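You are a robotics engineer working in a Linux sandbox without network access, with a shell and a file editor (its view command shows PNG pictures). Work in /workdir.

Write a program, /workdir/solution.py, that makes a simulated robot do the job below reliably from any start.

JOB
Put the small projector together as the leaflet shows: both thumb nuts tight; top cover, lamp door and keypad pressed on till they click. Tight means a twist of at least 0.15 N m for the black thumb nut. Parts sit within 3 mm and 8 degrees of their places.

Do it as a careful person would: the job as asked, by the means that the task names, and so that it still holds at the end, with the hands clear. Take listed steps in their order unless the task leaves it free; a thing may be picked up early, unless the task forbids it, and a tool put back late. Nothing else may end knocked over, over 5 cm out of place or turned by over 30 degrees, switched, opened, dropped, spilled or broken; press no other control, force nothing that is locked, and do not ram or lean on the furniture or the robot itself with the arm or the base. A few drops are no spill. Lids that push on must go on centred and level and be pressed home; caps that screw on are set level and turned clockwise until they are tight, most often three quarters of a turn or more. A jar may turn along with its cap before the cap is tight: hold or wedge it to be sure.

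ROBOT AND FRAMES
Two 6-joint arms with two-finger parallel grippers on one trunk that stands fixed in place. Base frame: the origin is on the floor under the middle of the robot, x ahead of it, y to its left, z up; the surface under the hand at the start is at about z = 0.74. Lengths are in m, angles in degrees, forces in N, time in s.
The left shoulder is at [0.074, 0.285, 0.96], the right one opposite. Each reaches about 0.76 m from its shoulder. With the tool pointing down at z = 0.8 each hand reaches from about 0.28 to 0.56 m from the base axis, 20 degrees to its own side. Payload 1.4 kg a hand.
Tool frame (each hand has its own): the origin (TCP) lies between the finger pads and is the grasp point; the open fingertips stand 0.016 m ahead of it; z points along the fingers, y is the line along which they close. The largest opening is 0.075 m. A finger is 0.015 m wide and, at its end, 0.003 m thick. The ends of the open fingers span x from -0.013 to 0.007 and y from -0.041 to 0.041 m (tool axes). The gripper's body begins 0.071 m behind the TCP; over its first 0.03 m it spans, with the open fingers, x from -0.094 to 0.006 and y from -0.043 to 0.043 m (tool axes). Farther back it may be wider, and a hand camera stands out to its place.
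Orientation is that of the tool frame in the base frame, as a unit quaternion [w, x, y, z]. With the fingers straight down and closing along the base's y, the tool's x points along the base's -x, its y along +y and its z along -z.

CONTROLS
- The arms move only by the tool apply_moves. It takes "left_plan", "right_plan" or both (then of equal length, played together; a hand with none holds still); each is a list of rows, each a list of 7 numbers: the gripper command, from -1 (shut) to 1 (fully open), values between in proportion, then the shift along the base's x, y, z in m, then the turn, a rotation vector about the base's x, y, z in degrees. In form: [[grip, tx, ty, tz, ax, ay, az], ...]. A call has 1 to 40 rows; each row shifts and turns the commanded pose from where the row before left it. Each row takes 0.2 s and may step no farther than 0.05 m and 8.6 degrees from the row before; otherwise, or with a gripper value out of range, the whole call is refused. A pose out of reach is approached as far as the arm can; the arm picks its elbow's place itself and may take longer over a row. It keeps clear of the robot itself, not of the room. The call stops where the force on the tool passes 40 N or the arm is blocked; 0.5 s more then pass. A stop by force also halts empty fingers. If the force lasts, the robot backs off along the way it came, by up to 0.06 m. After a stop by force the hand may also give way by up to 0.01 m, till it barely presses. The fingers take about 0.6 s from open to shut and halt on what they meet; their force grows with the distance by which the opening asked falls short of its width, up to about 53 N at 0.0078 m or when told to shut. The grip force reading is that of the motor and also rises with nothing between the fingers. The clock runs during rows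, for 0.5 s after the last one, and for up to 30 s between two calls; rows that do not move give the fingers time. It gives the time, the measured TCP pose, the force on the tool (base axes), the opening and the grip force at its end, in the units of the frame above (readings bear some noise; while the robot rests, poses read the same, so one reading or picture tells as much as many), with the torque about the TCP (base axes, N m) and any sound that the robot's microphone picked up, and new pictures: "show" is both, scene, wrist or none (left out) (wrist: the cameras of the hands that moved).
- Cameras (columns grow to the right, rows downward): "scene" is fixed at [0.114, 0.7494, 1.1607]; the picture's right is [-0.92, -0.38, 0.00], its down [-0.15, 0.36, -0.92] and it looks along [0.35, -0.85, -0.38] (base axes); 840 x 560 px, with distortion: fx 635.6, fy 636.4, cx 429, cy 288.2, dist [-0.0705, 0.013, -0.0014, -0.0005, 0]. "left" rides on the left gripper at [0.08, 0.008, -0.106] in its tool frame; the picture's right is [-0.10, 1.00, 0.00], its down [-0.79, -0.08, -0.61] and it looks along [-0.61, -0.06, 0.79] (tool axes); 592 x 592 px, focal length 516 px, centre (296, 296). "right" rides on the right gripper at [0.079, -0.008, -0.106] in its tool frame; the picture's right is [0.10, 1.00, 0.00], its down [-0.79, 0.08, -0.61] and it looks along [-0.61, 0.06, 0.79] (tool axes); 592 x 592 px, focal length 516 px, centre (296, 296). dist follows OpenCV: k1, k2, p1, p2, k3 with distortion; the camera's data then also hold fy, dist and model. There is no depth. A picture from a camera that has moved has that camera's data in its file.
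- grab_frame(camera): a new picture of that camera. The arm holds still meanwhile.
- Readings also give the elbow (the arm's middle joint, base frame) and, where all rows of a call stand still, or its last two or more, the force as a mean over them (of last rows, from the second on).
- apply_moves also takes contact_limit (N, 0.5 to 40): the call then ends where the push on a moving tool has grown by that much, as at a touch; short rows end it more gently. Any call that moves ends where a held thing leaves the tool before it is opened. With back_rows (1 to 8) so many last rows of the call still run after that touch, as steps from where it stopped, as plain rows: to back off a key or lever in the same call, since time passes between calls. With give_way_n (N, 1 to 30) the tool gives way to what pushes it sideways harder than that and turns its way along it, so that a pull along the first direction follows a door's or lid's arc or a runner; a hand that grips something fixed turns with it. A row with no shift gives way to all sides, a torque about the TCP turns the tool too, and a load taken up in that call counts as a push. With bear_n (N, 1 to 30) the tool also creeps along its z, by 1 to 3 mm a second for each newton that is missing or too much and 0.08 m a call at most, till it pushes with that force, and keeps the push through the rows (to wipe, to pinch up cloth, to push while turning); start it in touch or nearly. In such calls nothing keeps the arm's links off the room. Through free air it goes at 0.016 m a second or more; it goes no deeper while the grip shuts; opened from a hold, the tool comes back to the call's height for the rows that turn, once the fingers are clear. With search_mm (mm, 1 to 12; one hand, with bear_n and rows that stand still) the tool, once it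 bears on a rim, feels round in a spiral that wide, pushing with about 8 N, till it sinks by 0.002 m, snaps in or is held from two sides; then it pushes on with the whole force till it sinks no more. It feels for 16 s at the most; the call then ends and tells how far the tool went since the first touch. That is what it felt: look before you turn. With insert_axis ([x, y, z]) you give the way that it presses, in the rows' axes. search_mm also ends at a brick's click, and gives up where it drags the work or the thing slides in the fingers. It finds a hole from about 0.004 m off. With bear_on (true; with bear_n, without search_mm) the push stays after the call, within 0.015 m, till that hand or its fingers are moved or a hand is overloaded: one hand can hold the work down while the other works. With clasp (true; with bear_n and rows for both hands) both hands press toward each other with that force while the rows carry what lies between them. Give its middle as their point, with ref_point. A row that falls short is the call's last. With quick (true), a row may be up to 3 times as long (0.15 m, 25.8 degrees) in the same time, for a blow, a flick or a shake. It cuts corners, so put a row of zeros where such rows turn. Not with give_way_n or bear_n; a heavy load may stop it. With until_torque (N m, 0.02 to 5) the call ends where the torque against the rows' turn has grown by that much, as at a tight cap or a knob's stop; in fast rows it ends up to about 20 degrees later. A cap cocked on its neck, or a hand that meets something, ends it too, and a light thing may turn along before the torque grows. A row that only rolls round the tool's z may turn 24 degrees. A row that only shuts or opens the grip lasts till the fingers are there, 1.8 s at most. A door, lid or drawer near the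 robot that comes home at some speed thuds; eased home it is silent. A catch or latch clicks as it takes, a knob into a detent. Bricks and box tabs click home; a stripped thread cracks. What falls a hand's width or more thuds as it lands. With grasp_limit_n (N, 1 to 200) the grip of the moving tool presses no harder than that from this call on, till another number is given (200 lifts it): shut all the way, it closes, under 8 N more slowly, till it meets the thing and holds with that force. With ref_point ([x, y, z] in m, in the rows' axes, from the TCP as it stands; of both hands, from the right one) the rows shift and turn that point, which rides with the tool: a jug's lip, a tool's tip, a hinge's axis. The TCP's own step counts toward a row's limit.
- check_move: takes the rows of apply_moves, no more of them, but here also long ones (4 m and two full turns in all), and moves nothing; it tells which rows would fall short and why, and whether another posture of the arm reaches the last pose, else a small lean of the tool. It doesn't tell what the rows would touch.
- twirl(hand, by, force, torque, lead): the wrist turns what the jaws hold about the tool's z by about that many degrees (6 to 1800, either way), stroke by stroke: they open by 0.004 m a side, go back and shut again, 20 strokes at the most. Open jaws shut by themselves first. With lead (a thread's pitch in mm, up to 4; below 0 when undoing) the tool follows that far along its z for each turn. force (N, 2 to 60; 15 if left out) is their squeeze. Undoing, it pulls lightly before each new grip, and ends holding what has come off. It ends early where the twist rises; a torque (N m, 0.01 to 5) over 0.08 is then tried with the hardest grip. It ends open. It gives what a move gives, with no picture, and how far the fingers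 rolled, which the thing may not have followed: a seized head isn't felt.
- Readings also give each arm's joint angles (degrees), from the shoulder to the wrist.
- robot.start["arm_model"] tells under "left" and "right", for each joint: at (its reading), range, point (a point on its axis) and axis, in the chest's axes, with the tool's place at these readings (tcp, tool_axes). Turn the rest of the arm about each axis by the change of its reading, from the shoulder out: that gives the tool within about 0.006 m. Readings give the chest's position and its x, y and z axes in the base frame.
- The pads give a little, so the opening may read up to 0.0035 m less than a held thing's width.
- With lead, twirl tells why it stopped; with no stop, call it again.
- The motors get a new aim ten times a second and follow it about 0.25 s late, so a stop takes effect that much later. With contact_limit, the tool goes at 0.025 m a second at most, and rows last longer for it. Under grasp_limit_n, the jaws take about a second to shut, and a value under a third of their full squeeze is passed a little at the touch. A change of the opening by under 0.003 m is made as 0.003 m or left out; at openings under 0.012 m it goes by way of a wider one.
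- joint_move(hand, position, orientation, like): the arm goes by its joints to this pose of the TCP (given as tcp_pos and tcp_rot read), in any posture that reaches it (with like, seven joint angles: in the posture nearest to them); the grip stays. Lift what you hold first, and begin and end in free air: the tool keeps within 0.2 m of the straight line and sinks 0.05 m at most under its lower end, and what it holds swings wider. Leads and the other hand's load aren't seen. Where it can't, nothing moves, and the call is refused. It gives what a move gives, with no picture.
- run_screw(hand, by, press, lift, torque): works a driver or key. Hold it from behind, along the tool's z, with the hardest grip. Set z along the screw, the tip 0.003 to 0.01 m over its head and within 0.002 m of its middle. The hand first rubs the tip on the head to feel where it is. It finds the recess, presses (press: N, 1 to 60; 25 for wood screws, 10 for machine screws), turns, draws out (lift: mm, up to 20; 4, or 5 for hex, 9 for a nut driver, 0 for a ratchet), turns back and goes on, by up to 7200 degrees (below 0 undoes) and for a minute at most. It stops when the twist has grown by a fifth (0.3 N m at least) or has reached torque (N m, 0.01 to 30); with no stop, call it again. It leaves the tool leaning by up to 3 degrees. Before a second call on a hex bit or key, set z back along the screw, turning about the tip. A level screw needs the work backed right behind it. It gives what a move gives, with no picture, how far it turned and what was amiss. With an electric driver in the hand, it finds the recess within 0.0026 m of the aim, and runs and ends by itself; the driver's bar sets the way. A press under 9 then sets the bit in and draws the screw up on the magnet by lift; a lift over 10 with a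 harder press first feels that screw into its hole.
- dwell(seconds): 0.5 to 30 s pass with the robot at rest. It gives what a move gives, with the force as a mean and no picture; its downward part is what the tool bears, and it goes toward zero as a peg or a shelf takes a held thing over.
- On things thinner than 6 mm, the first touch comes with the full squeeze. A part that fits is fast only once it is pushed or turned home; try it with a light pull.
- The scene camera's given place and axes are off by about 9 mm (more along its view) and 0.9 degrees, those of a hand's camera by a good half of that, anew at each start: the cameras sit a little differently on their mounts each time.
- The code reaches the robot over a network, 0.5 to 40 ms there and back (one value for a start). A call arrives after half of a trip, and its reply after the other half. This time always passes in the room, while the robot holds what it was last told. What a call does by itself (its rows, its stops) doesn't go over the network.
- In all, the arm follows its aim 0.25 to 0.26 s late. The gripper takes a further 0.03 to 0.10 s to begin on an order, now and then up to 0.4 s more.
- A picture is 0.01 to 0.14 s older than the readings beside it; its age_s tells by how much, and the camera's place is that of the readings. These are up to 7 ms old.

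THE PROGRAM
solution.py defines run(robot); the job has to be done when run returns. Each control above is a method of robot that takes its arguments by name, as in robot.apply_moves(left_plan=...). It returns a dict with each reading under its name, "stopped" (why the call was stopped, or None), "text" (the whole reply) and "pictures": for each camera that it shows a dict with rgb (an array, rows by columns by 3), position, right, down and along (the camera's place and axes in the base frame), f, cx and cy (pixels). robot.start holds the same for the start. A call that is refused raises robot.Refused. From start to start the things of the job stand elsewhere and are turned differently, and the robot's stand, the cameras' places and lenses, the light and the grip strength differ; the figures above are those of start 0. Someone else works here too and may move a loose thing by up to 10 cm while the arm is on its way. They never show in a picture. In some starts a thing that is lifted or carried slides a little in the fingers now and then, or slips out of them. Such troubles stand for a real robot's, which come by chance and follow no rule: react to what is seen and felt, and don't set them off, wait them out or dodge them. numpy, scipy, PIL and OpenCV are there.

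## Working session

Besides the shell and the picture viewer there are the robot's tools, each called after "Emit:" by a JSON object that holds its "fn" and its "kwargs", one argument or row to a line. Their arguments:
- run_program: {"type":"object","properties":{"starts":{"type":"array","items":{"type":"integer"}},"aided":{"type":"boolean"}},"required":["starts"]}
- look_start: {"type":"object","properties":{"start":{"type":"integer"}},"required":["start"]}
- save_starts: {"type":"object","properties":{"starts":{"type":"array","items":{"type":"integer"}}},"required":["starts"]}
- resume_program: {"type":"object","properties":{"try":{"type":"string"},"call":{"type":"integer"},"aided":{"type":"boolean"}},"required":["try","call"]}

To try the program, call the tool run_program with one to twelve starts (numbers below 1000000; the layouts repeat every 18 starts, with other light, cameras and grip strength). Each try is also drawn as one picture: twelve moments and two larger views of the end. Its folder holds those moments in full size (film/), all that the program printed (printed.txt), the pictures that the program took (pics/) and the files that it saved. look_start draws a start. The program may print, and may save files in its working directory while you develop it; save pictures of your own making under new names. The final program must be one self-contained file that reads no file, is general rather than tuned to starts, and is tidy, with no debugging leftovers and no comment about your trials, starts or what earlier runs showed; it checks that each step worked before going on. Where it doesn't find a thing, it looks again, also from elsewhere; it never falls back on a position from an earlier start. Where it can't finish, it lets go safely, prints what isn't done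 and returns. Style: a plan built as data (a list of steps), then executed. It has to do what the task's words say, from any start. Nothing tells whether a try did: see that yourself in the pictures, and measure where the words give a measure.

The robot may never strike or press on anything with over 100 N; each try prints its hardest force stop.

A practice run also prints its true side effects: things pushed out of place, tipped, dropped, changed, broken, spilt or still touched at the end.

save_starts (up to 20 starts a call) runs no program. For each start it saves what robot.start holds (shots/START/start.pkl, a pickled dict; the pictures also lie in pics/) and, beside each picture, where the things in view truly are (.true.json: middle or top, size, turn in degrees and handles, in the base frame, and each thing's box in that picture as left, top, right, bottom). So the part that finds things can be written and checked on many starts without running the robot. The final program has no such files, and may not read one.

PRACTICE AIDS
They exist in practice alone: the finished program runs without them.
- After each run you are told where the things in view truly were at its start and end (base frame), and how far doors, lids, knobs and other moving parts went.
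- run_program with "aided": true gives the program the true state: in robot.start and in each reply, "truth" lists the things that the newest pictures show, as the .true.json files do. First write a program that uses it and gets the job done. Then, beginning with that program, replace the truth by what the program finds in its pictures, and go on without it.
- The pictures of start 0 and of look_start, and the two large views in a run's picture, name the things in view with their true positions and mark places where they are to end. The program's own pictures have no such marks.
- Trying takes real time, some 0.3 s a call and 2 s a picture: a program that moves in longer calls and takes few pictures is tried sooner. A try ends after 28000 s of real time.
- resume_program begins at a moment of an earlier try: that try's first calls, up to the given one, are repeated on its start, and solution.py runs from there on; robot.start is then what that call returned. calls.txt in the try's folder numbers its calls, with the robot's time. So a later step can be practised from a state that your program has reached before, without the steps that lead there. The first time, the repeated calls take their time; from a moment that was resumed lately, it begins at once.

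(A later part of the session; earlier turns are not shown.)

```bash
cd /workdir && cat src/j_job.py
```

```text
# ---------------------------------------------------------------- the job

SQUEEZE = {"case": 50, "cover": 50, "keypad": 45, "door": 45}
ON_BENCH = np.array([1, 1, 0.2, 0.2, 0.2, 1])
TAKEN = np.array([1.2, 0.5, 1.2, 0.6, 0.8, 0.6])
LET_GO = np.array([1.2, 1.2, 2, 2, 2, 1.5])
IDLE, STIFF, TIGHT, PITCH = 0.08, 0.1, 0.18, 0.0008
OFFSETS = [rz(137.5 * k)[:, 0] * 0.00055 * max(0, k - 1) ** 0.5 for k in range(22)]
PEEKS = [(0.05, 0, 0), (0.075, 0, 0), (0.1, 0, 0), (0.13, 0, 0), (0.16, 0, 0), (0.1, 0, 0.04)]
CLICKING = ("cover", "keypad", "door")
SEATED = np.array([0.3, 0.3, 0.3, 0.3, 0.3, 0.6])


class Job(Scout):
    """What the robot can do with the things on its bench."""

    def __init__(self, robot):
        super().__init__(robot)
        self.shunned, self.case_goal = [], None

    # ---- handling

    def pick(self, arm, thing, grip, start):
        """Takes a thing, whose pose the grip sees as start, and lifts it; a grip that fails is shunned from then on."""
        self.use(arm)
        self.world.put_turned(thing, min(copies(thing.sort, thing.T), key=lambda T: gap_between(T, start)[1]))
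        way = grip.approach
        goal = lambda: thing.T @ way.G
        self.shunned.append(goal())
        arm.grip = FULL_OPENING
        arm.travel(arm.above(goal(), FULL_OPENING, 0.016))
        self.world.loosen(thing, ON_BENCH * (1, 1, 0, 0, 0, 1))
        if not self.see(arm, thing):
            thing.doubted_up = start[2, :3] * thing.fallen
            raise Lost(thing)
        if not way.clearance(arm.relief(thing), thing.T) or not np.isfinite(strain(arm, goal())):
            raise Trouble(f"no room to grip the {thing.kind.title}")
        arm.grip = way.roomiest(arm.relief(), thing.T)
        reach = carry(thing.T, thing.shape.corners)[:, 2].max() - carry(goal(), FINGERTIP)[2]
        arm.settle(raised(goal(), min(reach, 0.016) + 0.008), 1.0, 4)
        arm.descend(goal())
        miss = arm.miss(goal())[:3]
        if miss[2] < -2.2 and length(miss) > 4 and len(self.shunned) < 5:
            raise Trouble(f"the fingers do not get down round the {thing.kind.title}")
        arm.set_grip(0.0, grasp_limit_n=SQUEEZE.get(thing.sort, 30))
        width, leeway = arm.opening + 0.0008, min(0.004, grip.width * 0.6)
        if not grip.width - leeway < width < way.width + leeway:
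            raise Lost(thing)
        self.shunned.pop()
        hold = grip if way is grip else Grip(blend(grip.G, way.G, np.clip((width - grip.width) / (way.width - grip.width), 0, 1)), width)
        moved = inv(arm.T) @ goal()
        between = pose((moved[0, 3], 0, moved[2, 3]), ry(turn_of(moved)[1]))
        self.world.put(thing, arm.T @ between @ inv(hold.G), TAKEN * (1 if way is grip else (3, 3, 3, 8, 2, 8)), arm.eye)
        arm.held, arm.hold, thing.fitted, thing.doubted_up = thing, hold, False, np.zeros(3)
        arm.go(arm.above(arm.T, spare=0.012), pace=0.4)

    def check_hold(self, arm):
        if arm.opening < 0.0012:
            raise Lost(arm.held)

    def holding(self, thing):
        return next((arm for arm in self.arms.values() if arm.held is thing), None)

    def let_go(self, arm, T, spreads, host=None):
        """Opens as far as there is room, rises, and looks at the thing, which is taken to be at T."""
        thing, grip = arm.held, Grip(inv(arm.held.local), arm.opening + 0.0005)
        arm.set_grip(grip.roomiest(Relief(arm.surroundings() + [(thing.shape, T)]), T))
        self.world.put(thing, T, spreads, host)
        arm.held = None
        self.withdraw(arm)
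        return self.see(arm, thing)

    def withdraw(self, arm):
        """Straight up out of the work, and only then wide open; what hangs on the backs of the fingers is set back."""
        low, narrow = arm.T, arm.opening
        for _ in range(3):
            arm.go(arm.above(low, FULL_OPENING, 0.012), pace=0.4)
            arm.set_grip(FULL_OPENING)
            if arm.opening > FULL_OPENING - 0.005:
                return
            arm.go(low, pace=0.2)
            narrow = max(0.0, min(narrow, arm.opening) - 0.0032)
            arm.set_grip(narrow)
        raise Trouble("the fingers do not come free")

    def set_down(self, arm, T):
        """Sets the held thing on the bench; one that is set on an edge tips over, and has to be looked for."""
        thing = arm.held
        goal = lambda height: raised(T, height) @ inv(thing.local)
        arm.travel(arm.above(goal(0), spare=0.02))
        self.check_hold(arm)
        self.see(arm)
        arm.settle(goal(0.012), 3.0, 3)
        arm.descend(goal(-0.0005), 0.1)
        if gap_between(T, at_rest(thing.sort, T))[1] > 10:
            arm.set_grip(FULL_OPENING)
            raise Lost(thing)
        if arm.miss(goal(0))[2] < -6:
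            self.bench.block(self.bench.covered([(thing.shape, T)]))
            raise Trouble(f"the {thing.kind.title} does not come down to the bench")
        thing.hops += 1
        if not self.let_go(arm, at_rest(thing.sort, thing.T), ON_BENCH * (2, 2, 1, 1, 1, 2)):
            raise Lost(thing)

    def put_away(self, arm):
        """Sets what an arm holds on a free spot nearby: as it can rest, or else as it hangs in the upright hand."""
        thing = arm.held
        self.use(arm)
        room, grip, relief = self.bench.room(scene_of(self.world.known(thing))), Grip(inv(thing.local), arm.opening), arm.relief()
        for rest in (stance_of(thing.sort, thing.T), poised(thing.sort, DOWN @ thing.local[:3, :3])):
            spots, margins = spots_for(thing.sort, room, self.bench, rest)
            costs = bench_cost(arm, spots @ grip.G) + 5 * np.linalg.norm(spots[..., :3, 3] - arm.T[:3, 3], axis=-1)
            costs += np.where(margins > 0.008, 0.05 / np.maximum(margins, 0.008), np.inf)
            index, _ = cheapest(costs, lambda *index: SQUEEZE_COST[grip.clearance(relief, raised(spots[index], 0.006))], 3000)
            if index:
                return self.set_down(arm, spots[index])
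        raise Trouble(f"there is no room for the {thing.kind.title}")

    def rake(self, thing, arm, G, shift):
        """Draws a thing to a better place, with the shut fingertips hooked over it."""
        self.use(arm)
        arm.grip = FULL_OPENING
        arm.travel(arm.above(thing.T @ G, FULL_OPENING))
        if not self.see(arm, thing):
            raise Lost(thing)
        T, arm.grip = thing.T @ G, 0.0
        arm.settle(raised(T, 0.01), 2.0, 2)
        self.world.loosen(thing, ON_BENCH * (3, 3, 0, 0, 0, 8))
        arm.move([arm.aim_for(shifted(T, shift * share), push) for share, push in ((0, 0), (0, 4), (1, 4), (1, 0))], pace=0.08)
        thing.local = shifted(thing.T, (arm.T - T)[:3, 3] * (1, 1, 0))
        self.withdraw(arm)
        if not self.see(arm, thing):
            raise Lost(thing)

    def make_way(self, thing, alone):
        """Frees a thing that no grip reaches: draws it out or, unless that alone may be moved, takes its neighbour away."""
        thing.hops += 0.5
        way, neighbour = best_rake(self, thing), neighbour_of(self, thing)
        if way:
            self.rake(thing, *way)
        elif neighbour and not alone:
            self.set_aside(neighbour, self.world["case"].T)
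        else:
            raise Trouble(f"no grip reaches the {thing.kind.title}")

    def lower(self, arm, at):
        """Lets the held part down till it bears lightly on whatever is under it."""
        seat = SEATS[arm.held.name]
        arm.move([arm.aim_for(at(seat.entry - 0.002)), arm.aim_for(at(max(seat.depth, seat.entry - 0.005)), 3)], pace=0.08)

    def lift_off(self, arm, at, look=True):
        arm.go(raised(arm.T, 0.006 + max(0.0, (at(SEATS[arm.held.name].entry) - arm.T)[2, 3])), pace=0.1)
        self.check_hold(arm)
        if look:
            self.see(arm)

    def feel_rim(self, arm, goal, S):
        """Sets the held part on the rim beside its place; returns the height that the arm reads there."""
        thing, seat = arm.held, SEATS[arm.held.name]
        beside = lambda height: goal(height) @ flat(0, 0.0045, 0)
        arm.settle(beside(seat.entry + 0.005), 1.0, 2)
        self.lower(arm, beside)
        level = arm.read[2, 3]
        self.world.touches(thing, self.world[seat.host], raised(S, seat.entry - 0.0007), 4.5)
        self.lift_off(arm, goal)
        return level

    def feel_in(self, arm, goal, rim):
        """Lowers the held part onto the rim that guides it, which is felt or only seen; tells whether it went past."""
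        self.lower(arm, goal)
        sunk = (goal(SEATS[arm.held.name].entry) - arm.T)[2, 3] > 0.0032 if rim is None else rim - arm.read[2, 3] > 0.0016
        return sunk and length((goal(0) - arm.T)[:2, 3]) < 0.0045

    def seek(self, arm, goal, S):
        """Tries spot after spot round its place till the held part sinks in; returns the way down there."""
        thing, world = arm.held, self.world
        seat, host = SEATS[thing.name], world[SEATS[thing.name].host]
        rim = self.feel_rim(arm, goal, S) if seat.shallow else None
        arm.heard = ""
        for k, offset in enumerate(OFFSETS):
            aside = lambda height: shifted(goal(height), offset)
            arm.settle(aside(seat.entry + 0.003), *((0.6, 2) if k else (0.4, 5)))
            if self.feel_in(arm, aside, rim):
                return aside
            if thing.sort == "cover":
                world.loosen(host, NUDGED)
                return aside
            if k % 6 == 0:
                world.flex(arm.eye, 1.5)
                world.loosen(world["case"], ON_BENCH * (1, 1, 0, 0, 0, 0.5))
                self.see(arm, thing, host)
                world.touches(thing, host, raised(S, seat.entry), 2.5)
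            self.lift_off(arm, goal, k % 3 == 0)
        raise Trouble(f"the {thing.kind.title} does not go in")

    def peeks(self, arm, T):
        """Poses beside T from which the camera sees edges of the case that run both ways, past the held cover."""
        view, case, cover = copy.copy(self.view), self.world["case"], arm.held
        block, parts = Shape([box(105, 75, (0, COVER_HEIGHT), WHITE)]), scene_of(t for t in self.world.known() if t.parent is case)

        def worth(P):
            view.camera, view.fingers = P @ inv(arm.eye.fingers), [(view.mask, P)]
            seen = Outline(view, case.shape, case.T, parts + [(block, P @ cover.local)]).by_direction().min()
            return min(seen, 25) - 90 * gap_between(P, T)[0] - 30 * any(gap_between(P, Q)[0] < 0.02 for Q in self.shunned)

        beside = [arm.above(shifted(T, rz(angle) @ shift)) for angle in range(0, 360, 30) for shift in PEEKS]
        room = self.bench.room()
        beside = [P for P in beside if strain(arm, P) < 4 and room[self.bench.cells((P @ cover.local)[:3, 3])] > 0.04]
        return sorted([T] + beside, key=worth, reverse=True)[:3]

    def line_up(self, arm, S):
        """Brings the held part over its place; returns the tool's pose as a function of the part's height."""
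        thing = arm.held
        seat = SEATS[thing.name]
        host, case = self.world[seat.host], self.world["case"]
        goal = lambda height: raised(host.T @ S, height) @ inv(thing.local)
        over = lambda: arm.above(goal(seat.entry), spare=0.014)
        for T in self.peeks(arm, over()) if thing.sort == "cover" else [over()]:
            arm.travel(T)
            self.check_hold(arm)
            self.world.loosen(case, ON_BENCH * (0.5, 0.5, 0, 0, 0, 0.3))
            if self.see(arm, host):
                break
            self.shunned.append(T)
        else:
            raise Lost(case)
        if thing.sort == "cover":
            arm.travel(over())
            arm.settle(over(), 1.5, 3)
            self.see(arm)
        arm.settle(goal(seat.entry + 0.006), 0.9, 3)
        self.see(arm)
        return goal

    def insert(self, arm, S):
        """Puts the held part into its place, which is S on its host, and lets go."""
        thing, world = arm.held, self.world
        seat = SEATS[thing.name]
        host, goal = world[seat.host], self.line_up(arm, S)
        aside = self.seek(arm, goal, S)
        if not seat.shallow and thing.sort != "cover":
            arm.move([arm.aim_for(aside(seat.depth), 3)], pace=0.1)
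        if thing.sort == "nut":
            G = inv(thing.local)
            at = lambda angle: raised(host.T @ S @ flat(0, 0, 0, -angle), seat.depth) @ G
            S = S @ flat(0, 0, 0, -self.stroke(arm, at, swing_of(arm, at(0))[1], [IDLE])[0])
            goal = lambda height: raised(host.T @ S, height) @ G
        arm.go(goal(max(seat.depth, (arm.T - goal(0))[2, 3])))
        world.loosen(world["case"], ON_BENCH * (1, 1, 0, 0, 0, 0.5))
        if not self.let_go(arm, host.T @ raised(S, seat.depth * seat.shallow), LET_GO * (1 + (thing.sort == "cover")), host):
            raise Lost(thing)
        thing.fast = thing.sort in CLICKING and arm.clicked
        self.check_seat(thing)

    def stroke(self, arm, at, span, idle, stiff=0):
        """Turns a nut clockwise till it gets stiff, bearing down so that the case stays put.

        One that has been stiff is gripped harder and felt in short steps, as the fingers may ride over its knurl.
        Tells how far it went and by how much the twist was above the idle ones, to which it adds."""
        arm.set_grip(0.0, grasp_limit_n=min(46, 26 + 4 * max(1, stiff)))
        effort = 0.0
        for first, last in itertools.pairwise(np.linspace(0, min(span, 50), 5) if stiff else np.linspace(0, span, int(span / 75) + 2)):
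            if abs(arm.opening - 0.0215) > 0.003:
                raise Trouble("the fingers lost the thumb nut")
            stopped = arm.play([arm.aim_for(at(angle), 6) for angle in np.linspace(first, last, int((last - first) / 13) + 2)[1:]], pace=2)
            effort = max(effort, (STIFF + TIGHT) / 2 if stopped else arm.torque - np.median(idle))
            if stopped or effort > (TIGHT if stiff else STIFF):
                break
            idle += [arm.torque] * (not stiff)
        return wrap(yaw_of(at(0) @ inv(arm.T)) - 120) + 120, effort

    def check_seat(self, thing):
        """Notes and tells whether a part is seen in its place; one that is yet to be pressed home need only be near it."""
        world, seat = self.world, SEATS[thing.name]
        host, middle = world[seat.host], flat(*thing.kind.middle)
        local, leeway = inv(host.T) @ thing.T, 2 if thing.sort == "cover" else 1.5 if thing.sort in CLICKING else 1
        S = min(copies(thing.sort, seat.S), key=lambda S: gap_between(local, S)[1])
        rest = raised(S, np.clip((local - S)[2, 3], 0, seat.depth * seat.shallow))
        off = twist(local @ middle, rest @ middle)
        thing.fitted = thing.fast or (length(off[:2]) < 2 * leeway and -5 < off[2] < 0.5 + 2 * leeway ** 2 and length(off[3:5]) < 3 + leeway
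                                      and (abs(off[5]) < 4 or thing.kind.symmetry == ROUND))
        if thing.fitted and thing.sort not in CLICKING:
            world.put(thing, host.T @ rest, SEATED, host)
            world["case"].facing = 2.0
            world["case"].shape = Shape(case_solids(min(12, sum(t.fitted for t in world.known()))))
        elif thing.fitted and thing.parent is None:
            world.put(thing, thing.T, LET_GO, host)
        return thing.fitted

    def recover(self, lost=None):
        """After trouble: rises with what is held, or lets go of what is not, so that the work can go on."""
        arm = self.working
        if arm is not None and arm.held is not None and (arm.opening < 0.0012 or arm.grip > 0):
            lost, arm.held = arm.held, None
            lost.fallen = True
        if lost is not None:
            lost.forget()
        if arm is None:
            return
        if arm.held is not None:
            arm.draw_back()
            return
        if arm.grip == 0:
            arm.set_grip(max(0.0125, arm.opening + 2 * TIGHT_ROOM))
        self.withdraw(arm)

    # ---- the steps of the plan

    def hop(self, thing, goals, final, reserved=()):
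        """Takes a thing up and sets it on a free spot, or holds it for a goal; returns the arm and that goal."""
        for arm in self.arms.values():
            if arm.held not in (None, thing):
                self.put_away(arm)
        self.find(thing)
        arm = self.holding(thing)
        if arm is None:
            route = Route(self, thing, goals(), final, reserved)
            arm, grip, start, cost = route.first_grip(self.shunned)
            if arm is None or cost > 22 and thing.parent is None and thing.sort not in LARGE and thing.hops < 2:
                self.make_way(thing, bool(reserved or arm))
                return None, None
            T = route.destination(arm, grip)[0]
            if thing.sort in LARGE and T is not None and T[2, 3] < BENCH + 0.001:
                self.check_spot(thing, T)
            self.pick(arm, thing, grip, start)
        self.use(arm)
        self.check_hold(arm)
        self.see(arm)
        distance, angle = gap_between(arm.hold.G, inv(thing.local))
        grip = arm.hold if distance < 0.003 + 0.004 * (thing.sort in LARGE) and angle < 5 else Grip(inv(thing.local), arm.hold.width)
        T, is_goal, _ = Route(self, thing, goals(), final, reserved).destination(arm, grip)
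        if T is None:
            self.put_away(arm)
        elif not is_goal:
            self.set_down(arm, T)
        return arm, T if is_goal else None

    def set_aside(self, thing, T):
        """Moves a part to a free spot from which it can later go into the case, which by then stands at T."""
        self.hop(thing, lambda: copies(thing.sort, T @ SEATS[thing.name].in_case),
                 lambda arm, tools: seat_cost(arm, thing.sort, tools), seated_scene(T, thing.name))

    def place_case(self):
        """One move toward a place of the case where the hands can work in it; tells whether it is there."""
        case = self.world["case"]
        self.find(case)
        if self.case_goal is None:
            self.case_goal = best_case_place(self)
        T = self.case_goal
        stays = np.all(np.less(gap_between(T, case.T), (0.005, 3)))
        for thing in self.world.known(case):
            if thing.name in SEATS and thing.sort != "cover" and (
                    self.holding(thing) or not stays and in_the_way(thing, T, 0.015) or hemmed_in(self, thing, T)):
                self.set_aside(thing, T)
                return False
        if stays and not self.holding(case):
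            return True
        self.case_goal = None
        arm, goal = self.hop(case, lambda: T[None], bench_cost)
        if goal is None:
            self.case_goal = T
        else:
            self.set_down(arm, goal)
        return False

    def fit(self, name):
        """One move of a part toward its place; tells whether it is there."""
        thing, seat = self.world[name], SEATS[name]
        host = self.world[seat.host]
        self.find(self.world["case"])
        self.find(thing)
        if thing.parent is None and self.check_seat(thing):
            return True
        arm, goal = self.hop(thing, lambda: copies(thing.sort, host.T @ seat.S),
                             lambda arm, tools: seat_cost(arm, thing.sort, tools))
        if goal is not None:
            self.insert(arm, min(copies(thing.sort, seat.S), key=lambda S: gap_between(host.T @ S, goal)[1]))
        return thing.fitted

    def press(self, name):
        """Presses a part home with the shut fingertips; tells whether it has clicked."""
        thing, seat = self.world[name], SEATS[name]
        if not (thing.fitted and thing.known or self.fit(name)):
            return False
        grips = [upright_grip((0, 0, thing.shape.high[2] * 1000), yaw, tilt, 0, 0) for yaw in YAWS for tilt in (0, 10, 20, 30)]
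        _, arm, G = min(((strain(arm, thing.T @ grip.G) + (tilt_of(grip.G) / 15) ** 2 + 0.5 * (arm is not self.working), arm, grip.G)
                         for arm in self.arms.values() for grip in grips), key=lambda option: option[0])
        self.use(arm)
        arm.travel(arm.above(thing.T @ G, spare=0.03))
        if not self.see(arm, thing):
            raise Lost(thing if self.see(arm, thing.parent) else self.world["case"])
        arm.grip = 0.0
        arm.settle(raised(thing.T @ G, 0.008), 1.5, 2)
        arm.heard = "snap" * thing.fast
        arm.push(thing.T @ G)
        self.withdraw(arm)
        thing.fitted = thing.fast = arm.clicked
        self.world.loosen(self.world["case"], ON_BENCH * (1.5, 1.5, 0, 0, 0, 1))
        if thing.fast:
            self.world.put(thing, thing.parent.T @ seat.S, SEATED, thing.parent)
        else:
            self.world.loosen(thing, LET_GO)
        self.see(arm, thing)
        return thing.fast

    def tighten(self, name):
        """Runs a thumb nut down its stud, stroke by stroke, and tightens it; tells whether it is tight."""
        nut, case, seat = self.world[name], self.world["case"], SEATS[name]
        if not (nut.fitted and case.known or self.fit(name)):
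            return False
        G, options = upright_grip(GRIPS["nut"][0][:3], 0, 0, 0, 0).G, []
        for arm in self.arms.values():
            for S in copies("nut", seat.S)[::2]:
                first, last = swing_of(arm, case.T @ S @ G)
                options.append((last - first + 40 * (arm is self.working), arm, S @ flat(0, 0, 0, -first), last - first))
        _, arm, S, span = max(options, key=lambda option: option[0])
        if span < 30:
            raise Trouble("no hand can turn at the stud")
        at = lambda angle: raised(case.T @ S @ flat(0, 0, 0, -angle), (nut.local - S)[2, 3]) @ G
        self.use(arm)
        arm.grip, idle, stiff = 0.04, [IDLE], 0
        arm.travel(arm.above(at(0)))
        if not self.see(arm, nut):
            raise Lost(nut if self.see(arm, case) else case)
        for _ in range(int(3400 / span) + 10):
            self.world.loosen(case, ON_BENCH * (1.5, 1.5, 0, 0, 0, 1))
            if not self.see(arm, case):
                raise Lost(case)
            arm.settle(at(0), 1.8, 3)
            angle, effort = self.stroke(arm, at, span, idle, stiff)
            stiff = stiff + 1 if effort > STIFF else 0
            nut.fast = stiff > 1 and effort > TIGHT
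            nut.local[2, 3] = max(seat.S[2, 3], nut.local[2, 3] - PITCH * angle / 360 - nut.fast)
            arm.move([arm.aim_for(at(angle)), 0.04])
            if nut.fast:
                self.withdraw(arm)
                return True
            arm.move([arm.aim_for(raised(at(back), 0.003)) for back in np.linspace(angle, 0, int(angle / 22) + 2)], pace=3)
        raise Trouble("the thumb nut does not get tight")

    def stand_clear(self):
        """Sets down whatever is still held and takes both hands away from the work."""
        for arm in self.arms.values():
            if arm.held is not None:
                self.put_away(arm)
        if self.working is not None:
            self.park(self.working)
        return True
```

```bash
cd /workdir && cat src/k_run.py src/f_room.py src/g_arm.py
```

```text
# ---------------------------------------------------------------- the plan

Step = collections.namedtuple("Step", "words action parts")
ATTEMPTS = 20

PLAN = [
    Step("find all the parts", Job.survey, ()),
    Step("set the bottom case where the hands can work in it", Job.place_case, ()),
    Step("fit the colour wheel", Job.fit, ("wheel",)),
    Step("fit the optical unit", Job.fit, ("optics",)),
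    Step("fit the exhaust fan", Job.fit, ("fan",)),
    Step("fit the lamp", Job.fit, ("lamp",)),
    Step("fit the blower", Job.fit, ("blower",)),
    Step("fit the ballast card", Job.fit, ("ballast",)),
    Step("fit the mains board", Job.fit, ("mains",)),
    Step("fit the filter", Job.fit, ("filter",)),
    Step("fit the loudspeaker", Job.fit, ("speaker",)),
    Step("put on the first spacer", Job.fit, ("spacer 1",)),
    Step("put on the second spacer", Job.fit, ("spacer 2",)),
    Step("put on the video board", Job.fit, ("video",)),
    Step("put on the first thumb nut", Job.fit, ("nut 1",)),
    Step("tighten the first thumb nut", Job.tighten, ("nut 1",)),
    Step("put on the second thumb nut", Job.fit, ("nut 2",)),
    Step("tighten the second thumb nut", Job.tighten, ("nut 2",)),
    Step("put on the top cover", Job.fit, ("cover",)),
    Step("press the top cover home", Job.press, ("cover",)),
    Step("put in the keypad", Job.fit, ("keypad",)),
    Step("press the keypad home", Job.press, ("keypad",)),
    Step("put on the lamp door", Job.fit, ("door",)),
    Step("press the lamp door home", Job.press, ("door",)),
]
LAST_STEP = Step("take the hands clear", Job.stand_clear, ())


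def carry_out(job, step):
    """Works at a step till it is seen to be done; returns why it is not, if so."""
    job.shunned, why, troubles = [], "it did not come right", (Trouble, job.robot.Refused)
    for _ in range(ATTEMPTS):
        try:
            if step.action(job, *step.parts):
                return None
        except Impossible as error:
            return str(error)
        except troubles as error:
            why = str(error)
            for _ in range(3):
                with contextlib.suppress(*troubles):
                    job.recover(getattr(error, "thing", None))
                    break
    return why


def run(robot):
    job = Job(robot)
    for index, step in enumerate(PLAN):
        why = carry_out(job, step)
        if why:
            print(f"Could not {step.words}: {why}. Neither this nor the {len(PLAN) - index - 1} steps after it are done.")
            break
    else:
        print("The projector is put together.")
    why = carry_out(job, LAST_STEP)
    if why:
        print(f"Could not {LAST_STEP.words}: {why}.")


# ------------------------------------------------------------ room for the hand

FULL_OPENING = 0.075
MARGINS = (1, 2, 3, 4, 6, 9)
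SQUEEZE_COST = {0: np.inf, 1: 7.0, 2: 2.2, 3: 0.9, 4: 0.4, 6: 0.15, 9: 0.0}
CAMERA_SPOT, MOTOR_SPOT = np.array([[0.08, 0.0, -0.106], [-0.08, 0.0, -0.1]])


def hand_points():
    """Points on the fingers (y as of a shut hand) and on the rail and the camera, with room to spare."""
    sections = np.array(FINGER_SECTIONS)[::-1]
    finger = []
    for z in [*np.arange(16, -30, -3.0), *np.arange(-32, -65, -6.0)]:
        x0, x1, y0, y1 = (np.interp(z, sections[:, 0], column) for column in sections[:, 1:].T)
        step = 3.0 if z > -30 else 6.0
        finger += [(x, y1, z) for x in np.linspace(x0, x1, int((x1 - x0) / step) + 2)]
        finger += [(x, y, z) for x in (x0, x1) for y in np.linspace(y0, y1, int((y1 - y0) / step) + 2)[:-1]]
    rail = [(x, y, z) for x in range(-102, 23, 8) for y in range(-72, 73, 8) for z in (-56, -90) if z == -56 or x > 10]
    camera = np.mgrid[-12:13:8, -28:29:8, -22:3:8].reshape(3, -1).T @ ry(-37.7).T + CAMERA_SPOT * 1000
    return np.array(finger) / 1000, np.vstack([rail, camera]) / 1000


FINGER_POINTS, BODY_POINTS = hand_points()


def gripper_points(opening):
    finger = FINGER_POINTS + (0, opening / 2, 0)
    return np.vstack([finger, finger * (1, -1, 1), BODY_POINTS])


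def box_points(shape, step=0.02):
    """Points throughout the box round a shape."""
    lines = [np.linspace(a, b, int((b - a) / step) + 2) for a, b in zip(shape.low, shape.high)]
    return np.stack(np.meshgrid(*lines), -1).reshape(-1, 3)


class Relief:
    """The heights of a scene in cells of 1 mm, widened by each of the margins and, for travel, by more."""

    def __init__(self, scene, ground=BENCH):
        tops = []
        for shape, T in scene:
            tops += np.split(carry(T, shape.corners), shape.starts[1:])
        everything = np.vstack(tops + [[(0.4, 0, 0)]] * (not tops))[:, :2]
        self.corner = everything.min(0) - 0.03
        self.size = np.ceil((everything.max(0) + 0.03 - self.corner) * 1000).astype(int)
        heights = np.full(self.size[::-1], ground, np.float32)
        for top in sorted(tops, key=lambda top: top[:, 2].max()):
            outline = cv2.convexHull(np.rint((top[:, :2] - self.corner) * 16000).astype(np.int32))
            cv2.fillConvexPoly(heights, outline, float(top[:, 2].max()), shift=4)
        self.layers = []
        for margin in range(1, MARGINS[-1] + 1):
            if margin in MARGINS:
                self.layers.append(heights)
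            heights = cv2.dilate(heights, cv2.getStructuringElement(cv2.MORPH_CROSS if margin % 2 else cv2.MORPH_RECT, (3, 3)))
        self.wide, self.top = cv2.dilate(heights, np.ones((25, 25), np.uint8)), float(heights.max())

    def cells(self, points):
        x, y = np.clip(np.rint((points[:, :2] - self.corner) * 1000).astype(int), 0, self.size - 1).T
        return y, x

    def clearance(self, points):
        """About how many mm the points keep from the scene, also while they rise straight up."""
        points = points[points[:, 2] < self.top + 0.003]
        cells, passed = self.cells(points), 0
        for margin, layer in zip(MARGINS, self.layers):
            if np.any(points[:, 2] < layer[cells] + min(margin, 6) * 0.00025):
                break
            passed = margin
        return passed

    def rise(self, points):
        """How far the points must rise to be above all that is near them."""
        return float(np.max(self.wide[self.cells(points)] - points[:, 2]))


def scene_view(picture):
    K = np.array([[picture["f"], 0, picture["cx"]], [0, picture.get("fy", picture["f"]), picture["cy"]], [0, 0, 1]])
    plain = K.copy()
    plain[1, 1] = picture["f"]
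    rgb = cv2.undistort(np.asarray(picture["rgb"]), K, np.asarray(picture.get("dist", np.zeros(5)), float), None, plain)
    return View({**picture, "rgb": rgb}, camera_pose(picture))


class Bench:
    """A grid that tells where the bench may be, where things may stand on it, and where it is bare."""

    CELL, CORNER, SIZE = 0.004, np.array([0.16, -0.72]), (200, 360)
    COARSE = np.s_[3:180:6, 15:-15:6]

    def __init__(self, overview):
        self.points = self.CORNER + np.moveaxis(np.indices(self.SIZE), 0, -1) * self.CELL
        self.ground = np.dstack([self.points, np.full(self.SIZE, BENCH)]).reshape(-1, 3)
        self.places = self.ground.reshape(*self.SIZE, 3)[self.COARSE].reshape(-1, 3) + (0, 0, 0.01)
        self.votes = np.zeros((2, *self.SIZE))
        shown, bare = self.as_shown(overview, np.zeros(overview.size[::-1], bool))
        _, parts, stats, _ = cv2.connectedComponentsWithStats(cv2.morphologyEx(bare, cv2.MORPH_OPEN, disc(2)))
        top = cv2.findNonZero((parts * (stats[parts, 4] > 0.02 * stats[1:, 4].max()) > 0).astype(np.uint8))
        self.top = cv2.fillConvexPoly(np.zeros(self.SIZE, np.uint8), cv2.boxPoints(cv2.minAreaRect(top)).astype(np.int32), 1)
        taken = cv2.morphologyEx(cv2.erode(self.top, disc(3)) & shown & (1 - bare), cv2.MORPH_OPEN, disc(1))
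        first_row = top[..., 1].min()
        self.top[first_row:] |= 1 - shown[first_row:]
        self.possible = cv2.dilate(self.top, disc(10))
        self.possible[0] = 0
        self.promise = np.maximum(cv2.dilate(taken, disc(6)), 0.2 * cv2.dilate(self.top, disc(4)))

    def as_shown(self, view, hidden):
        """The cells that a view shows, and those that it shows bare."""
        seen = carry(inv(view.camera), self.ground)
        pixels = view.pixels(seen)
        column, row = np.clip(np.rint(pixels), 0, np.array(view.size) - 1).astype(int).T
        shown = view.inside(pixels, 3) & (seen[:, 2] > 0.05) & ~hidden[row, column]
        return np.array([shown, shown & (view.bare[row, column] > 0.5)], np.uint8).reshape(2, *self.SIZE)

    def note(self, view, scene):
        self.votes += self.as_shown(view, view.hidden | view.cover(scene, 8))

    def is_free(self, spot, views, scene):
        """Whether the views show nothing but the scene on these cells; notes what else they show."""
        odd = np.zeros(self.SIZE, np.uint8)
        for view in views:
            shown, bare = self.as_shown(view, view.hidden | view.cover(scene, 10))
            odd |= cv2.morphologyEx(shown - bare, cv2.MORPH_OPEN, disc(1)) & spot
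        if odd.sum() > 10:
            self.block(cv2.dilate(odd, disc(4)))
        return odd.sum() <= 10

    def block(self, cells):
        self.votes[0] += 50 * cells

    def cells(self, points):
        index = np.clip(np.rint((points[..., :2] - self.CORNER) / self.CELL).astype(int), 0, np.array(self.SIZE) - 1)
        return index[..., 0], index[..., 1]

    def covered(self, scene):
        grid = np.zeros(self.SIZE, np.uint8)
        for shape, T in scene:
            x, y = self.cells(carry(T, shape.corners))
            cv2.fillConvexPoly(grid, cv2.convexHull(np.c_[y, x].astype(np.int32)), 1)
        return grid

    def leaflet_pose(self, scene):
        """The leaflet's foot is where a wide stretch that is not bare begins behind the things."""
        taken = np.sign(self.votes[0] - 2 * self.votes[1]) * cv2.erode(self.top, disc(8))
        taken = np.where(self.covered(scene), -1, taken).astype(np.float32)
        offsets, best = np.moveaxis(np.mgrid[-35:36, -65:66], 0, -1) * self.CELL, []
        for yaw in range(-15, 16, 3):
            x, y = np.moveaxis(offsets @ rz(yaw)[:2, :2], -1, 0)
            pattern = (np.abs(y) < 0.22) * (x > -0.02) * (x < 0.06) * np.sign(x)
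            scores = cv2.filter2D(taken, -1, pattern.astype(np.float32), borderType=cv2.BORDER_CONSTANT)
            scores[self.points[..., 0] < 0.5] = -np.inf
            best.append((scores.max(), flat(*self.points.reshape(-1, 2)[scores.argmax()], BENCH, yaw)))
        return max(best, key=lambda item: item[0])[1]

    def room(self, scene=()):
        """For each cell, how far it is from the bench's edge and from these things."""
        bare = (self.votes[1] > 0.55 * self.votes[0]).astype(np.uint8)
        bare = np.where(self.votes[0] > 0, cv2.morphologyEx(bare, cv2.MORPH_CLOSE, disc(1)), cv2.morphologyEx(bare, cv2.MORPH_CLOSE, disc(12)))
        return cv2.distanceTransform(np.pad(bare & (1 - self.covered(scene)), 1), cv2.DIST_L2, 5)[1:-1, 1:-1] * self.CELL


# ---------------------------------------------------------------- the arms

LONGEST, EASY_REACH, HEADROOM = 0.5157, 0.495, 0.018
MOST_LAG = np.array([9, 9, 10, 2, 2.5, 1.5])
SLACK = np.array([0.7, 0.7, 0.7, 0.7, 0.8, 0.9])
STIFFNESS = np.radians([80, 80, 80, 10, 10, 10])
PUSHES, FIRM_PUSH = (8, 14, 19, 24, 29, 33, 36), 24


class Trouble(Exception):
    """A step did not go as it should."""


class Impossible(Exception):
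    """The work cannot go on."""


class Lost(Trouble):
    """A thing is not where it was taken to be."""

    def __init__(self, thing):
        super().__init__(f"the {thing.kind.title} is not where it was")
        self.thing = thing


def tool_turn(yaw, tilt=0.0):
    """The tool pointing down, its camera behind it, and tilted ahead in the direction of yaw."""
    return rz(yaw) @ ry(-tilt) @ DOWN


def camera_pose(picture):
    axes = np.array([picture[name] for name in ("right", "down", "along")]).T
    return pose(picture["position"], Rotation.from_matrix(axes).as_matrix())


def tool_pose(reply, hand):
    w, x, y, z = reply[hand + "_tcp_rot"]
    return pose(reply[hand + "_tcp_pos"], Rotation.from_quat([x, y, z, w]).as_matrix())


def within_reach(side, posture, reach):
    """The pose of a posture, with the wrist drawn in and the hand tipped up as far as the joints need."""
    posture = posture.copy()
    posture[1] = min(posture[1], np.sqrt(reach ** 2 - posture[2] ** 2))
    posture[3] -= max(0.0, joints_at(side, posture)[3] - JOINT_HIGH[3] + 2)
    return pose_of(side, posture)


def levelled(side, postures):
    """A way through postures on which the hand tilts no more than its two ends ask, if the wrist allows that."""
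    first, last = (pose_of(side, posture) for posture in postures[[0, -1]])
    last, way = flat(0, 0, 0, -yaw_of(last @ inv(first))) @ last, postures.copy()
    for t, posture in zip(np.linspace(0, 1, len(way)), way):
        wrist = pose_of(side, posture) @ flat(-HAND_OFFSET, 0, -HAND_LENGTH)
        R = blend(first, last, t)[:3, :3]
        wrist[:3, :3] = rz(yaw_of(wrist[:3, :3] @ R.T)) @ R
        posture[3:] = posture_of(side, wrist @ flat(HAND_OFFSET, 0, HAND_LENGTH))[3:]
    q = joints_at(side, way.T).T[:, 4:]
    allowed = np.all((q > JOINT_LOW[4:]) & (q < JOINT_HIGH[4:])) and np.abs(np.diff(way[:, 3:], axis=0)).max() < 20
    return way if allowed else postures


class Arm:
    """Moves one hand to true poses, and takes its pictures."""

    def __init__(self, robot, hand, world):
        self.robot, self.hand, self.side, self.world = robot, hand, SIDES[hand], world
        self.eye, self.gain, self.held, self.hold, self.heard = world.eyes[hand], None, None, None, ""
        self.take_in(robot.start)
        self.aim, self.bias, self.grip = self.read, np.zeros(6), FULL_OPENING

    def take_in(self, reply):
        self.reply, self.read = reply, tool_pose(reply, self.hand)
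        self.opening = reply[self.hand + "_opening"]
        self.force, self.torque = (reply[self.hand + name][2] for name in ("_contact_force", "_wrist_torque"))
        self.heard += str(reply.get("heard") or "")
        self.eye.set_reading(self.read)

    @property
    def T(self):
        return self.eye.T

    @property
    def easy_reach(self):
        return min(EASY_REACH, EASY_REACH + 0.007 - self.eye.overreach)

    def play(self, path, pace=1.0, **options):
        """Runs through poses as the arm reads them, and openings of the jaws; tells why it stopped early, if it did."""
        rows = []
        for item in path:
            if np.ndim(item) == 0:
                self.grip, item = item, self.aim
            shift, turning = item[:3, 3] - self.aim[:3, 3], turn_of(item[:3, :3] @ self.aim[:3, :3].T)
            q = np.array([joints_of(self.side, shifted(T, (self.eye.overreach / 2, 0, 0))) for T in (item, self.aim)])
            bending = np.ptp(q, axis=0)[1:4].max() / np.clip((q[:, 2].min() - 25) / 4, 1.2, 9)
            n = int(np.ceil(max(1, max(length(shift) / 0.049, length(turning) / 8.5) / pace, bending)))
            grip = float(np.clip(2 * self.grip / FULL_OPENING - 1, -1, 1))
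            rows += [[grip, *(shift / n).tolist(), *(turning / n).tolist()]] * n
            self.aim = item
        if pace > 1:
            options["quick"] = True
        for first in range(0, len(rows), 40):
            self.take_in(self.robot.apply_moves(**{self.hand + "_plan": rows[first:first + 40]}, **options))
            why = self.reply["stopped"] or next((text for key, text in self.reply.items() if "out of reach" in key), None)
            if why:
                self.resync()
                return why
        return None

    def move(self, path, **options):
        why = self.play(path, **options)
        if why:
            raise Trouble(why)

    def rest(self):
        """Waits till the arm stands still."""
        for _ in range(4):
            before = self.read
            self.play([self.grip])
            if gap_between(before, self.read)[0] < 0.001:
                break

    def resync(self):
        self.aim, self.bias = self.read, np.clip(self.bias, -MOST_LAG, MOST_LAG)

    def retrim(self):
        """In free air: renews the trim of the aim wherever it is off by more than friction explains."""
        lag = twist(self.aim, self.read)
        self.bias = np.where(np.abs(lag - self.bias) > (5, 5, 5, 1.5, 1.5, 1.5), lag, self.bias)

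    def aim_for(self, T, push=0.0):
        """What to command so that the soft joints hold the tool at T while it pushes straight down."""
        aim = twisted(self.eye.reading_for(T), self.bias)
        q = joints_of(self.side, aim)
        here = tool_of(self.side, q)
        levers = np.array([(tool_of(self.side, q + step) - here)[2, 3] for step in np.eye(6) * 0.1]) / np.radians(0.1)
        return tool_of(self.side, q - push * levers / STIFFNESS) @ inv(here) @ aim

    def go(self, T, **options):
        """Straight to a true pose."""
        self.move([self.aim_for(T)], **options)

    def set_grip(self, opening, **options):
        self.move([opening], **options)

    def path_between(self, A, B, level, step):
        """Poses from above A to above B at a height of the tool's centre; the joints turn evenly, or keep a load level."""
        ends = [raised(E, max(0.0, level - E[2, 3])) for E in (A, B)]
        first, last = (posture_of(self.side, E) for E in ends)
        n = int(np.ceil(max(1, np.abs(first - last)[[0, 3, 4, 5]].max() / 160 / step, gap_between(*ends)[0] / step)))
        postures, path = np.linspace(first, last, n + 1), []
        stretch = {k: np.clip(length(posture_of(self.side, E)[1:3]), self.easy_reach, LONGEST) for k, E in ((0, A), (n, B))}
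        for k, posture in enumerate(postures if self.held is None else levelled(self.side, postures)):
            posture[2] += max(0.0, level - pose_of(self.side, posture)[2, 3])
            path.append(within_reach(self.side, posture, stretch.get(k, self.easy_reach)))
        return path

    def outline(self, opening=None):
        """Points on the hand and on what it holds, in the tool's frame."""
        points = gripper_points(max(self.opening, self.grip) if opening is None else opening)[::4]
        if self.held is None:
            return points
        return np.vstack([points, carry(self.held.local, box_points(self.held.shape))])

    def surroundings(self, *without):
        return scene_of(t for t in self.world.known(*without) if not t.rides_with(self.eye))

    def relief(self, *without):
        return Relief(self.surroundings(*without))

    @property
    def droop(self):
        """How far the end of a large load may sink if it turns in the fingers."""
        return 0.016 * (self.held is not None and self.held.sort in LARGE)

    def above(self, T, opening=None, spare=0.006):
        """The pose T, raised until the hand and its load are above all that is near."""
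        return raised(T, max(0.0, self.relief().rise(carry(T, self.outline(opening))) + spare + self.droop))

    def safe_level(self, T):
        """The lowest height of the tool's centre at which it passes over everything on its way to T."""
        relief, points, level = self.relief(), self.outline(), min(self.T[2, 3], T[2, 3])
        for P in self.path_between(self.T, T, level, 0.012):
            level = max(level, P[2, 3] + relief.rise(carry(P, points)) + HEADROOM + self.droop)
        return level

    def travel(self, T, level=0.0):
        """To a true pose, over all that is known and no lower than level."""
        level = max(level, self.safe_level(T), (BENCH + 0.08) * (self.held is None))
        self.retrim()
        goal = self.aim_for(T)
        level += max(goal[2, 3] - T[2, 3], self.aim[2, 3] - self.T[2, 3])
        path = self.path_between(self.aim, goal, level, 0.04 if self.held is None else 0.027)
        if path[0][2, 3] > self.aim[2, 3] + 0.005:
            path.insert(0, path[0])
        if path[-1][2, 3] > goal[2, 3] + 0.015:
            path += [path[-1], raised(goal, 0.01)]
        self.move(path + [goal])
        self.rest()

    def draw_back(self):
        """Up above all that is near, and in from full stretch."""
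        posture = posture_of(self.side, self.aim_for(self.above(self.T, spare=0.015)))
        self.move([within_reach(self.side, posture, reach) for reach in (LONGEST, self.easy_reach)], pace=0.3)

    def miss(self, T):
        return twist(self.eye.reading_for(T), self.read)

    def descend(self, T, pace=0.2):
        """Straight down to a pose, making up for what friction holds back."""
        self.go(T, pace=pace)
        lag = self.miss(T)[2]
        if lag < -1.2:
            self.bias[2] += max(lag, -5.0)
            self.go(T, pace=pace)

    def settle(self, T, tolerance, tries=6):
        """Comes down to a pose, every joint from the same side each time, and trims the aim until it is met."""
        trims = [self.bias]
        for _ in range(tries):
            goal = self.aim_for(T)
            q = joints_of(self.side, goal)
            up = joints_of(self.side, raised(goal, 0.002)) - q
            away = up + np.where(up < -0.02, -1, 1) * SLACK
            run_in = [tool_of(self.side, q + away * share) @ inv(tool_of(self.side, q)) @ goal for share in (1, 1, 0.6, 0.25)]
            self.move(run_in + [goal])
            miss = self.miss(T)
            if length(miss[:2]) < tolerance and abs(miss[2]) < 1.5 + tolerance and length(miss[3:]) < 0.2 + 0.6 * tolerance:
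                return
            self.bias = self.bias + miss * (1.0 if length(miss[:3]) > 1.5 else 0.7)
            trims.append(self.bias)
            if length((trims[-1] - trims[1])[:3]) > 15 or length(miss[:3]) > 32:
                self.bias = trims[0]
                raise Trouble(f"something is in the way of the {self.hand} hand")

    def push(self, T):
        """Bears down firmly at a pose, and harder still till a catch is heard."""
        for force in PUSHES:
            if self.play([self.aim_for(T, force)], pace=0.3) or self.clicked and force >= FIRM_PUSH:
                break
        self.play([self.aim_for(T)], pace=0.4)

    @property
    def clicked(self):
        """Whether a catch was heard to take, and not to let go since."""
        return self.heard.rfind("snap") > self.heard.rfind("pop")

    def look(self):
        picture = self.robot.grab_frame(camera=self.hand)["pictures"][self.hand]
        view = View(picture, np.eye(4), gain=self.gain)
        self.gain = view.gain
        view.eye, view.read = self.eye, self.read
        view.mask = gripper_shape(self.opening, 0.8)
        self.world.attend(view)
        return view

    def find_fingers(self):
        """Learns where the open fingers are before the camera, from another side if need be; returns the view."""
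        best = Fit(None)
        for yaw in (0, -30, 30):
            if yaw:
                self.go(self.T @ flat(0, 0, 0, yaw))
            view = self.look()
            shape, due = gripper_shape(self.opening), view.camera @ inv(self.eye.mount)
            view.fingers = []
            for nearer in (-0.008, 0, 0.008):
                fit = fit_pose(view, shape, shifted(due, view.camera[:3, 2] * nearer), belief(6, 0.4), (), 45, due)
                fit = fit_pose(view, shape, fit.T, belief(6, 0.4), (), 10, due)
                fit.T = inv(view.camera) @ fit.T
                best = max(best, fit, key=lambda fit: fit.share)
            if best.share > 0.65:
                break
        if best.share < 0.3:
            raise Impossible(f"the {self.hand} camera does not show the fingers")
        self.eye.fingers = best.T
        self.eye.set_reading(self.read)
        self.world.aim(view)
        return view
```

```bash
cd /workdir && cat dev/tr.sh; grep -n "STEP\|step\|TROUBLE\|BLOCK" runs/041_start407/trace.txt | tail -40 | cut -c1-200
```

```text
#!/bin/sh
# tr.sh run start from to [width]: trace lines between two times
awk -v a=$3 -v b=$4 '$1+0>=a && $1+0<=b' /workdir/runs/$(printf %03d $1)_start$2/trace.txt | sed 's/the commanded pose is now the measured one//; s/(the readings are from after the stop)//' | cut -c1-${5:-170}
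688:1782.0   TROUBLE there is no room for the top cover
691:1783.5   TROUBLE there is no room for the top cover
694:1785.2   TROUBLE there is no room for the top cover
697:1787.0   TROUBLE there is no room for the top cover
700:1788.7   TROUBLE there is no room for the top cover
703:1790.5   TROUBLE there is no room for the top cover
706:1792.2   TROUBLE there is no room for the top cover
709:1794.1   TROUBLE there is no room for the top cover
712:1796.1   TROUBLE there is no room for the top cover
715:1798.0   TROUBLE there is no room for the top cover
718:1799.9   TROUBLE there is no room for the top cover
721:1801.8   TROUBLE there is no room for the top cover
724:1803.8   TROUBLE there is no room for the top cover
727:1805.8   TROUBLE there is no room for the top cover
730:1807.7   TROUBLE there is no room for the top cover
733:1809.7   TROUBLE there is no room for the top cover
736:1811.6   TROUBLE there is no room for the top cover
739:1813.4   TROUBLE there is no room for the top cover
742:1815.3   TROUBLE there is no room for the top cover
744:1817.1 STEP 99 take the hands clear call 1261
745:1817.1   TROUBLE there is no room for the top cover
747:1818.3   TROUBLE there is no room for the top cover
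749:1819.5   TROUBLE there is no room for the top cover
751:1820.6   TROUBLE there is no room for the top cover
753:1821.8   TROUBLE there is no room for the top cover
755:1823.0   TROUBLE there is no room for the top cover
757:1824.2   TROUBLE there is no room for the top cover
759:1825.3   TROUBLE there is no room for the top cover
761:1826.5   TROUBLE there is no room for the top cover
763:1827.7   TROUBLE there is no room for the top cover
765:1828.8   TROUBLE there is no room for the top cover
767:1830.0   TROUBLE there is no room for the top cover
769:1831.2   TROUBLE there is no room for the top cover
771:1832.4   TROUBLE there is no room for the top cover
773:1833.5   TROUBLE there is no room for the top cover
775:1834.7   TROUBLE there is no room for the top cover
777:1835.8   TROUBLE there is no room for the top cover
779:1837.0   TROUBLE there is no room for the top cover
781:1838.2   TROUBLE there is no room for the top cover
783:1839.4   TROUBLE there is no room for the top cover
```

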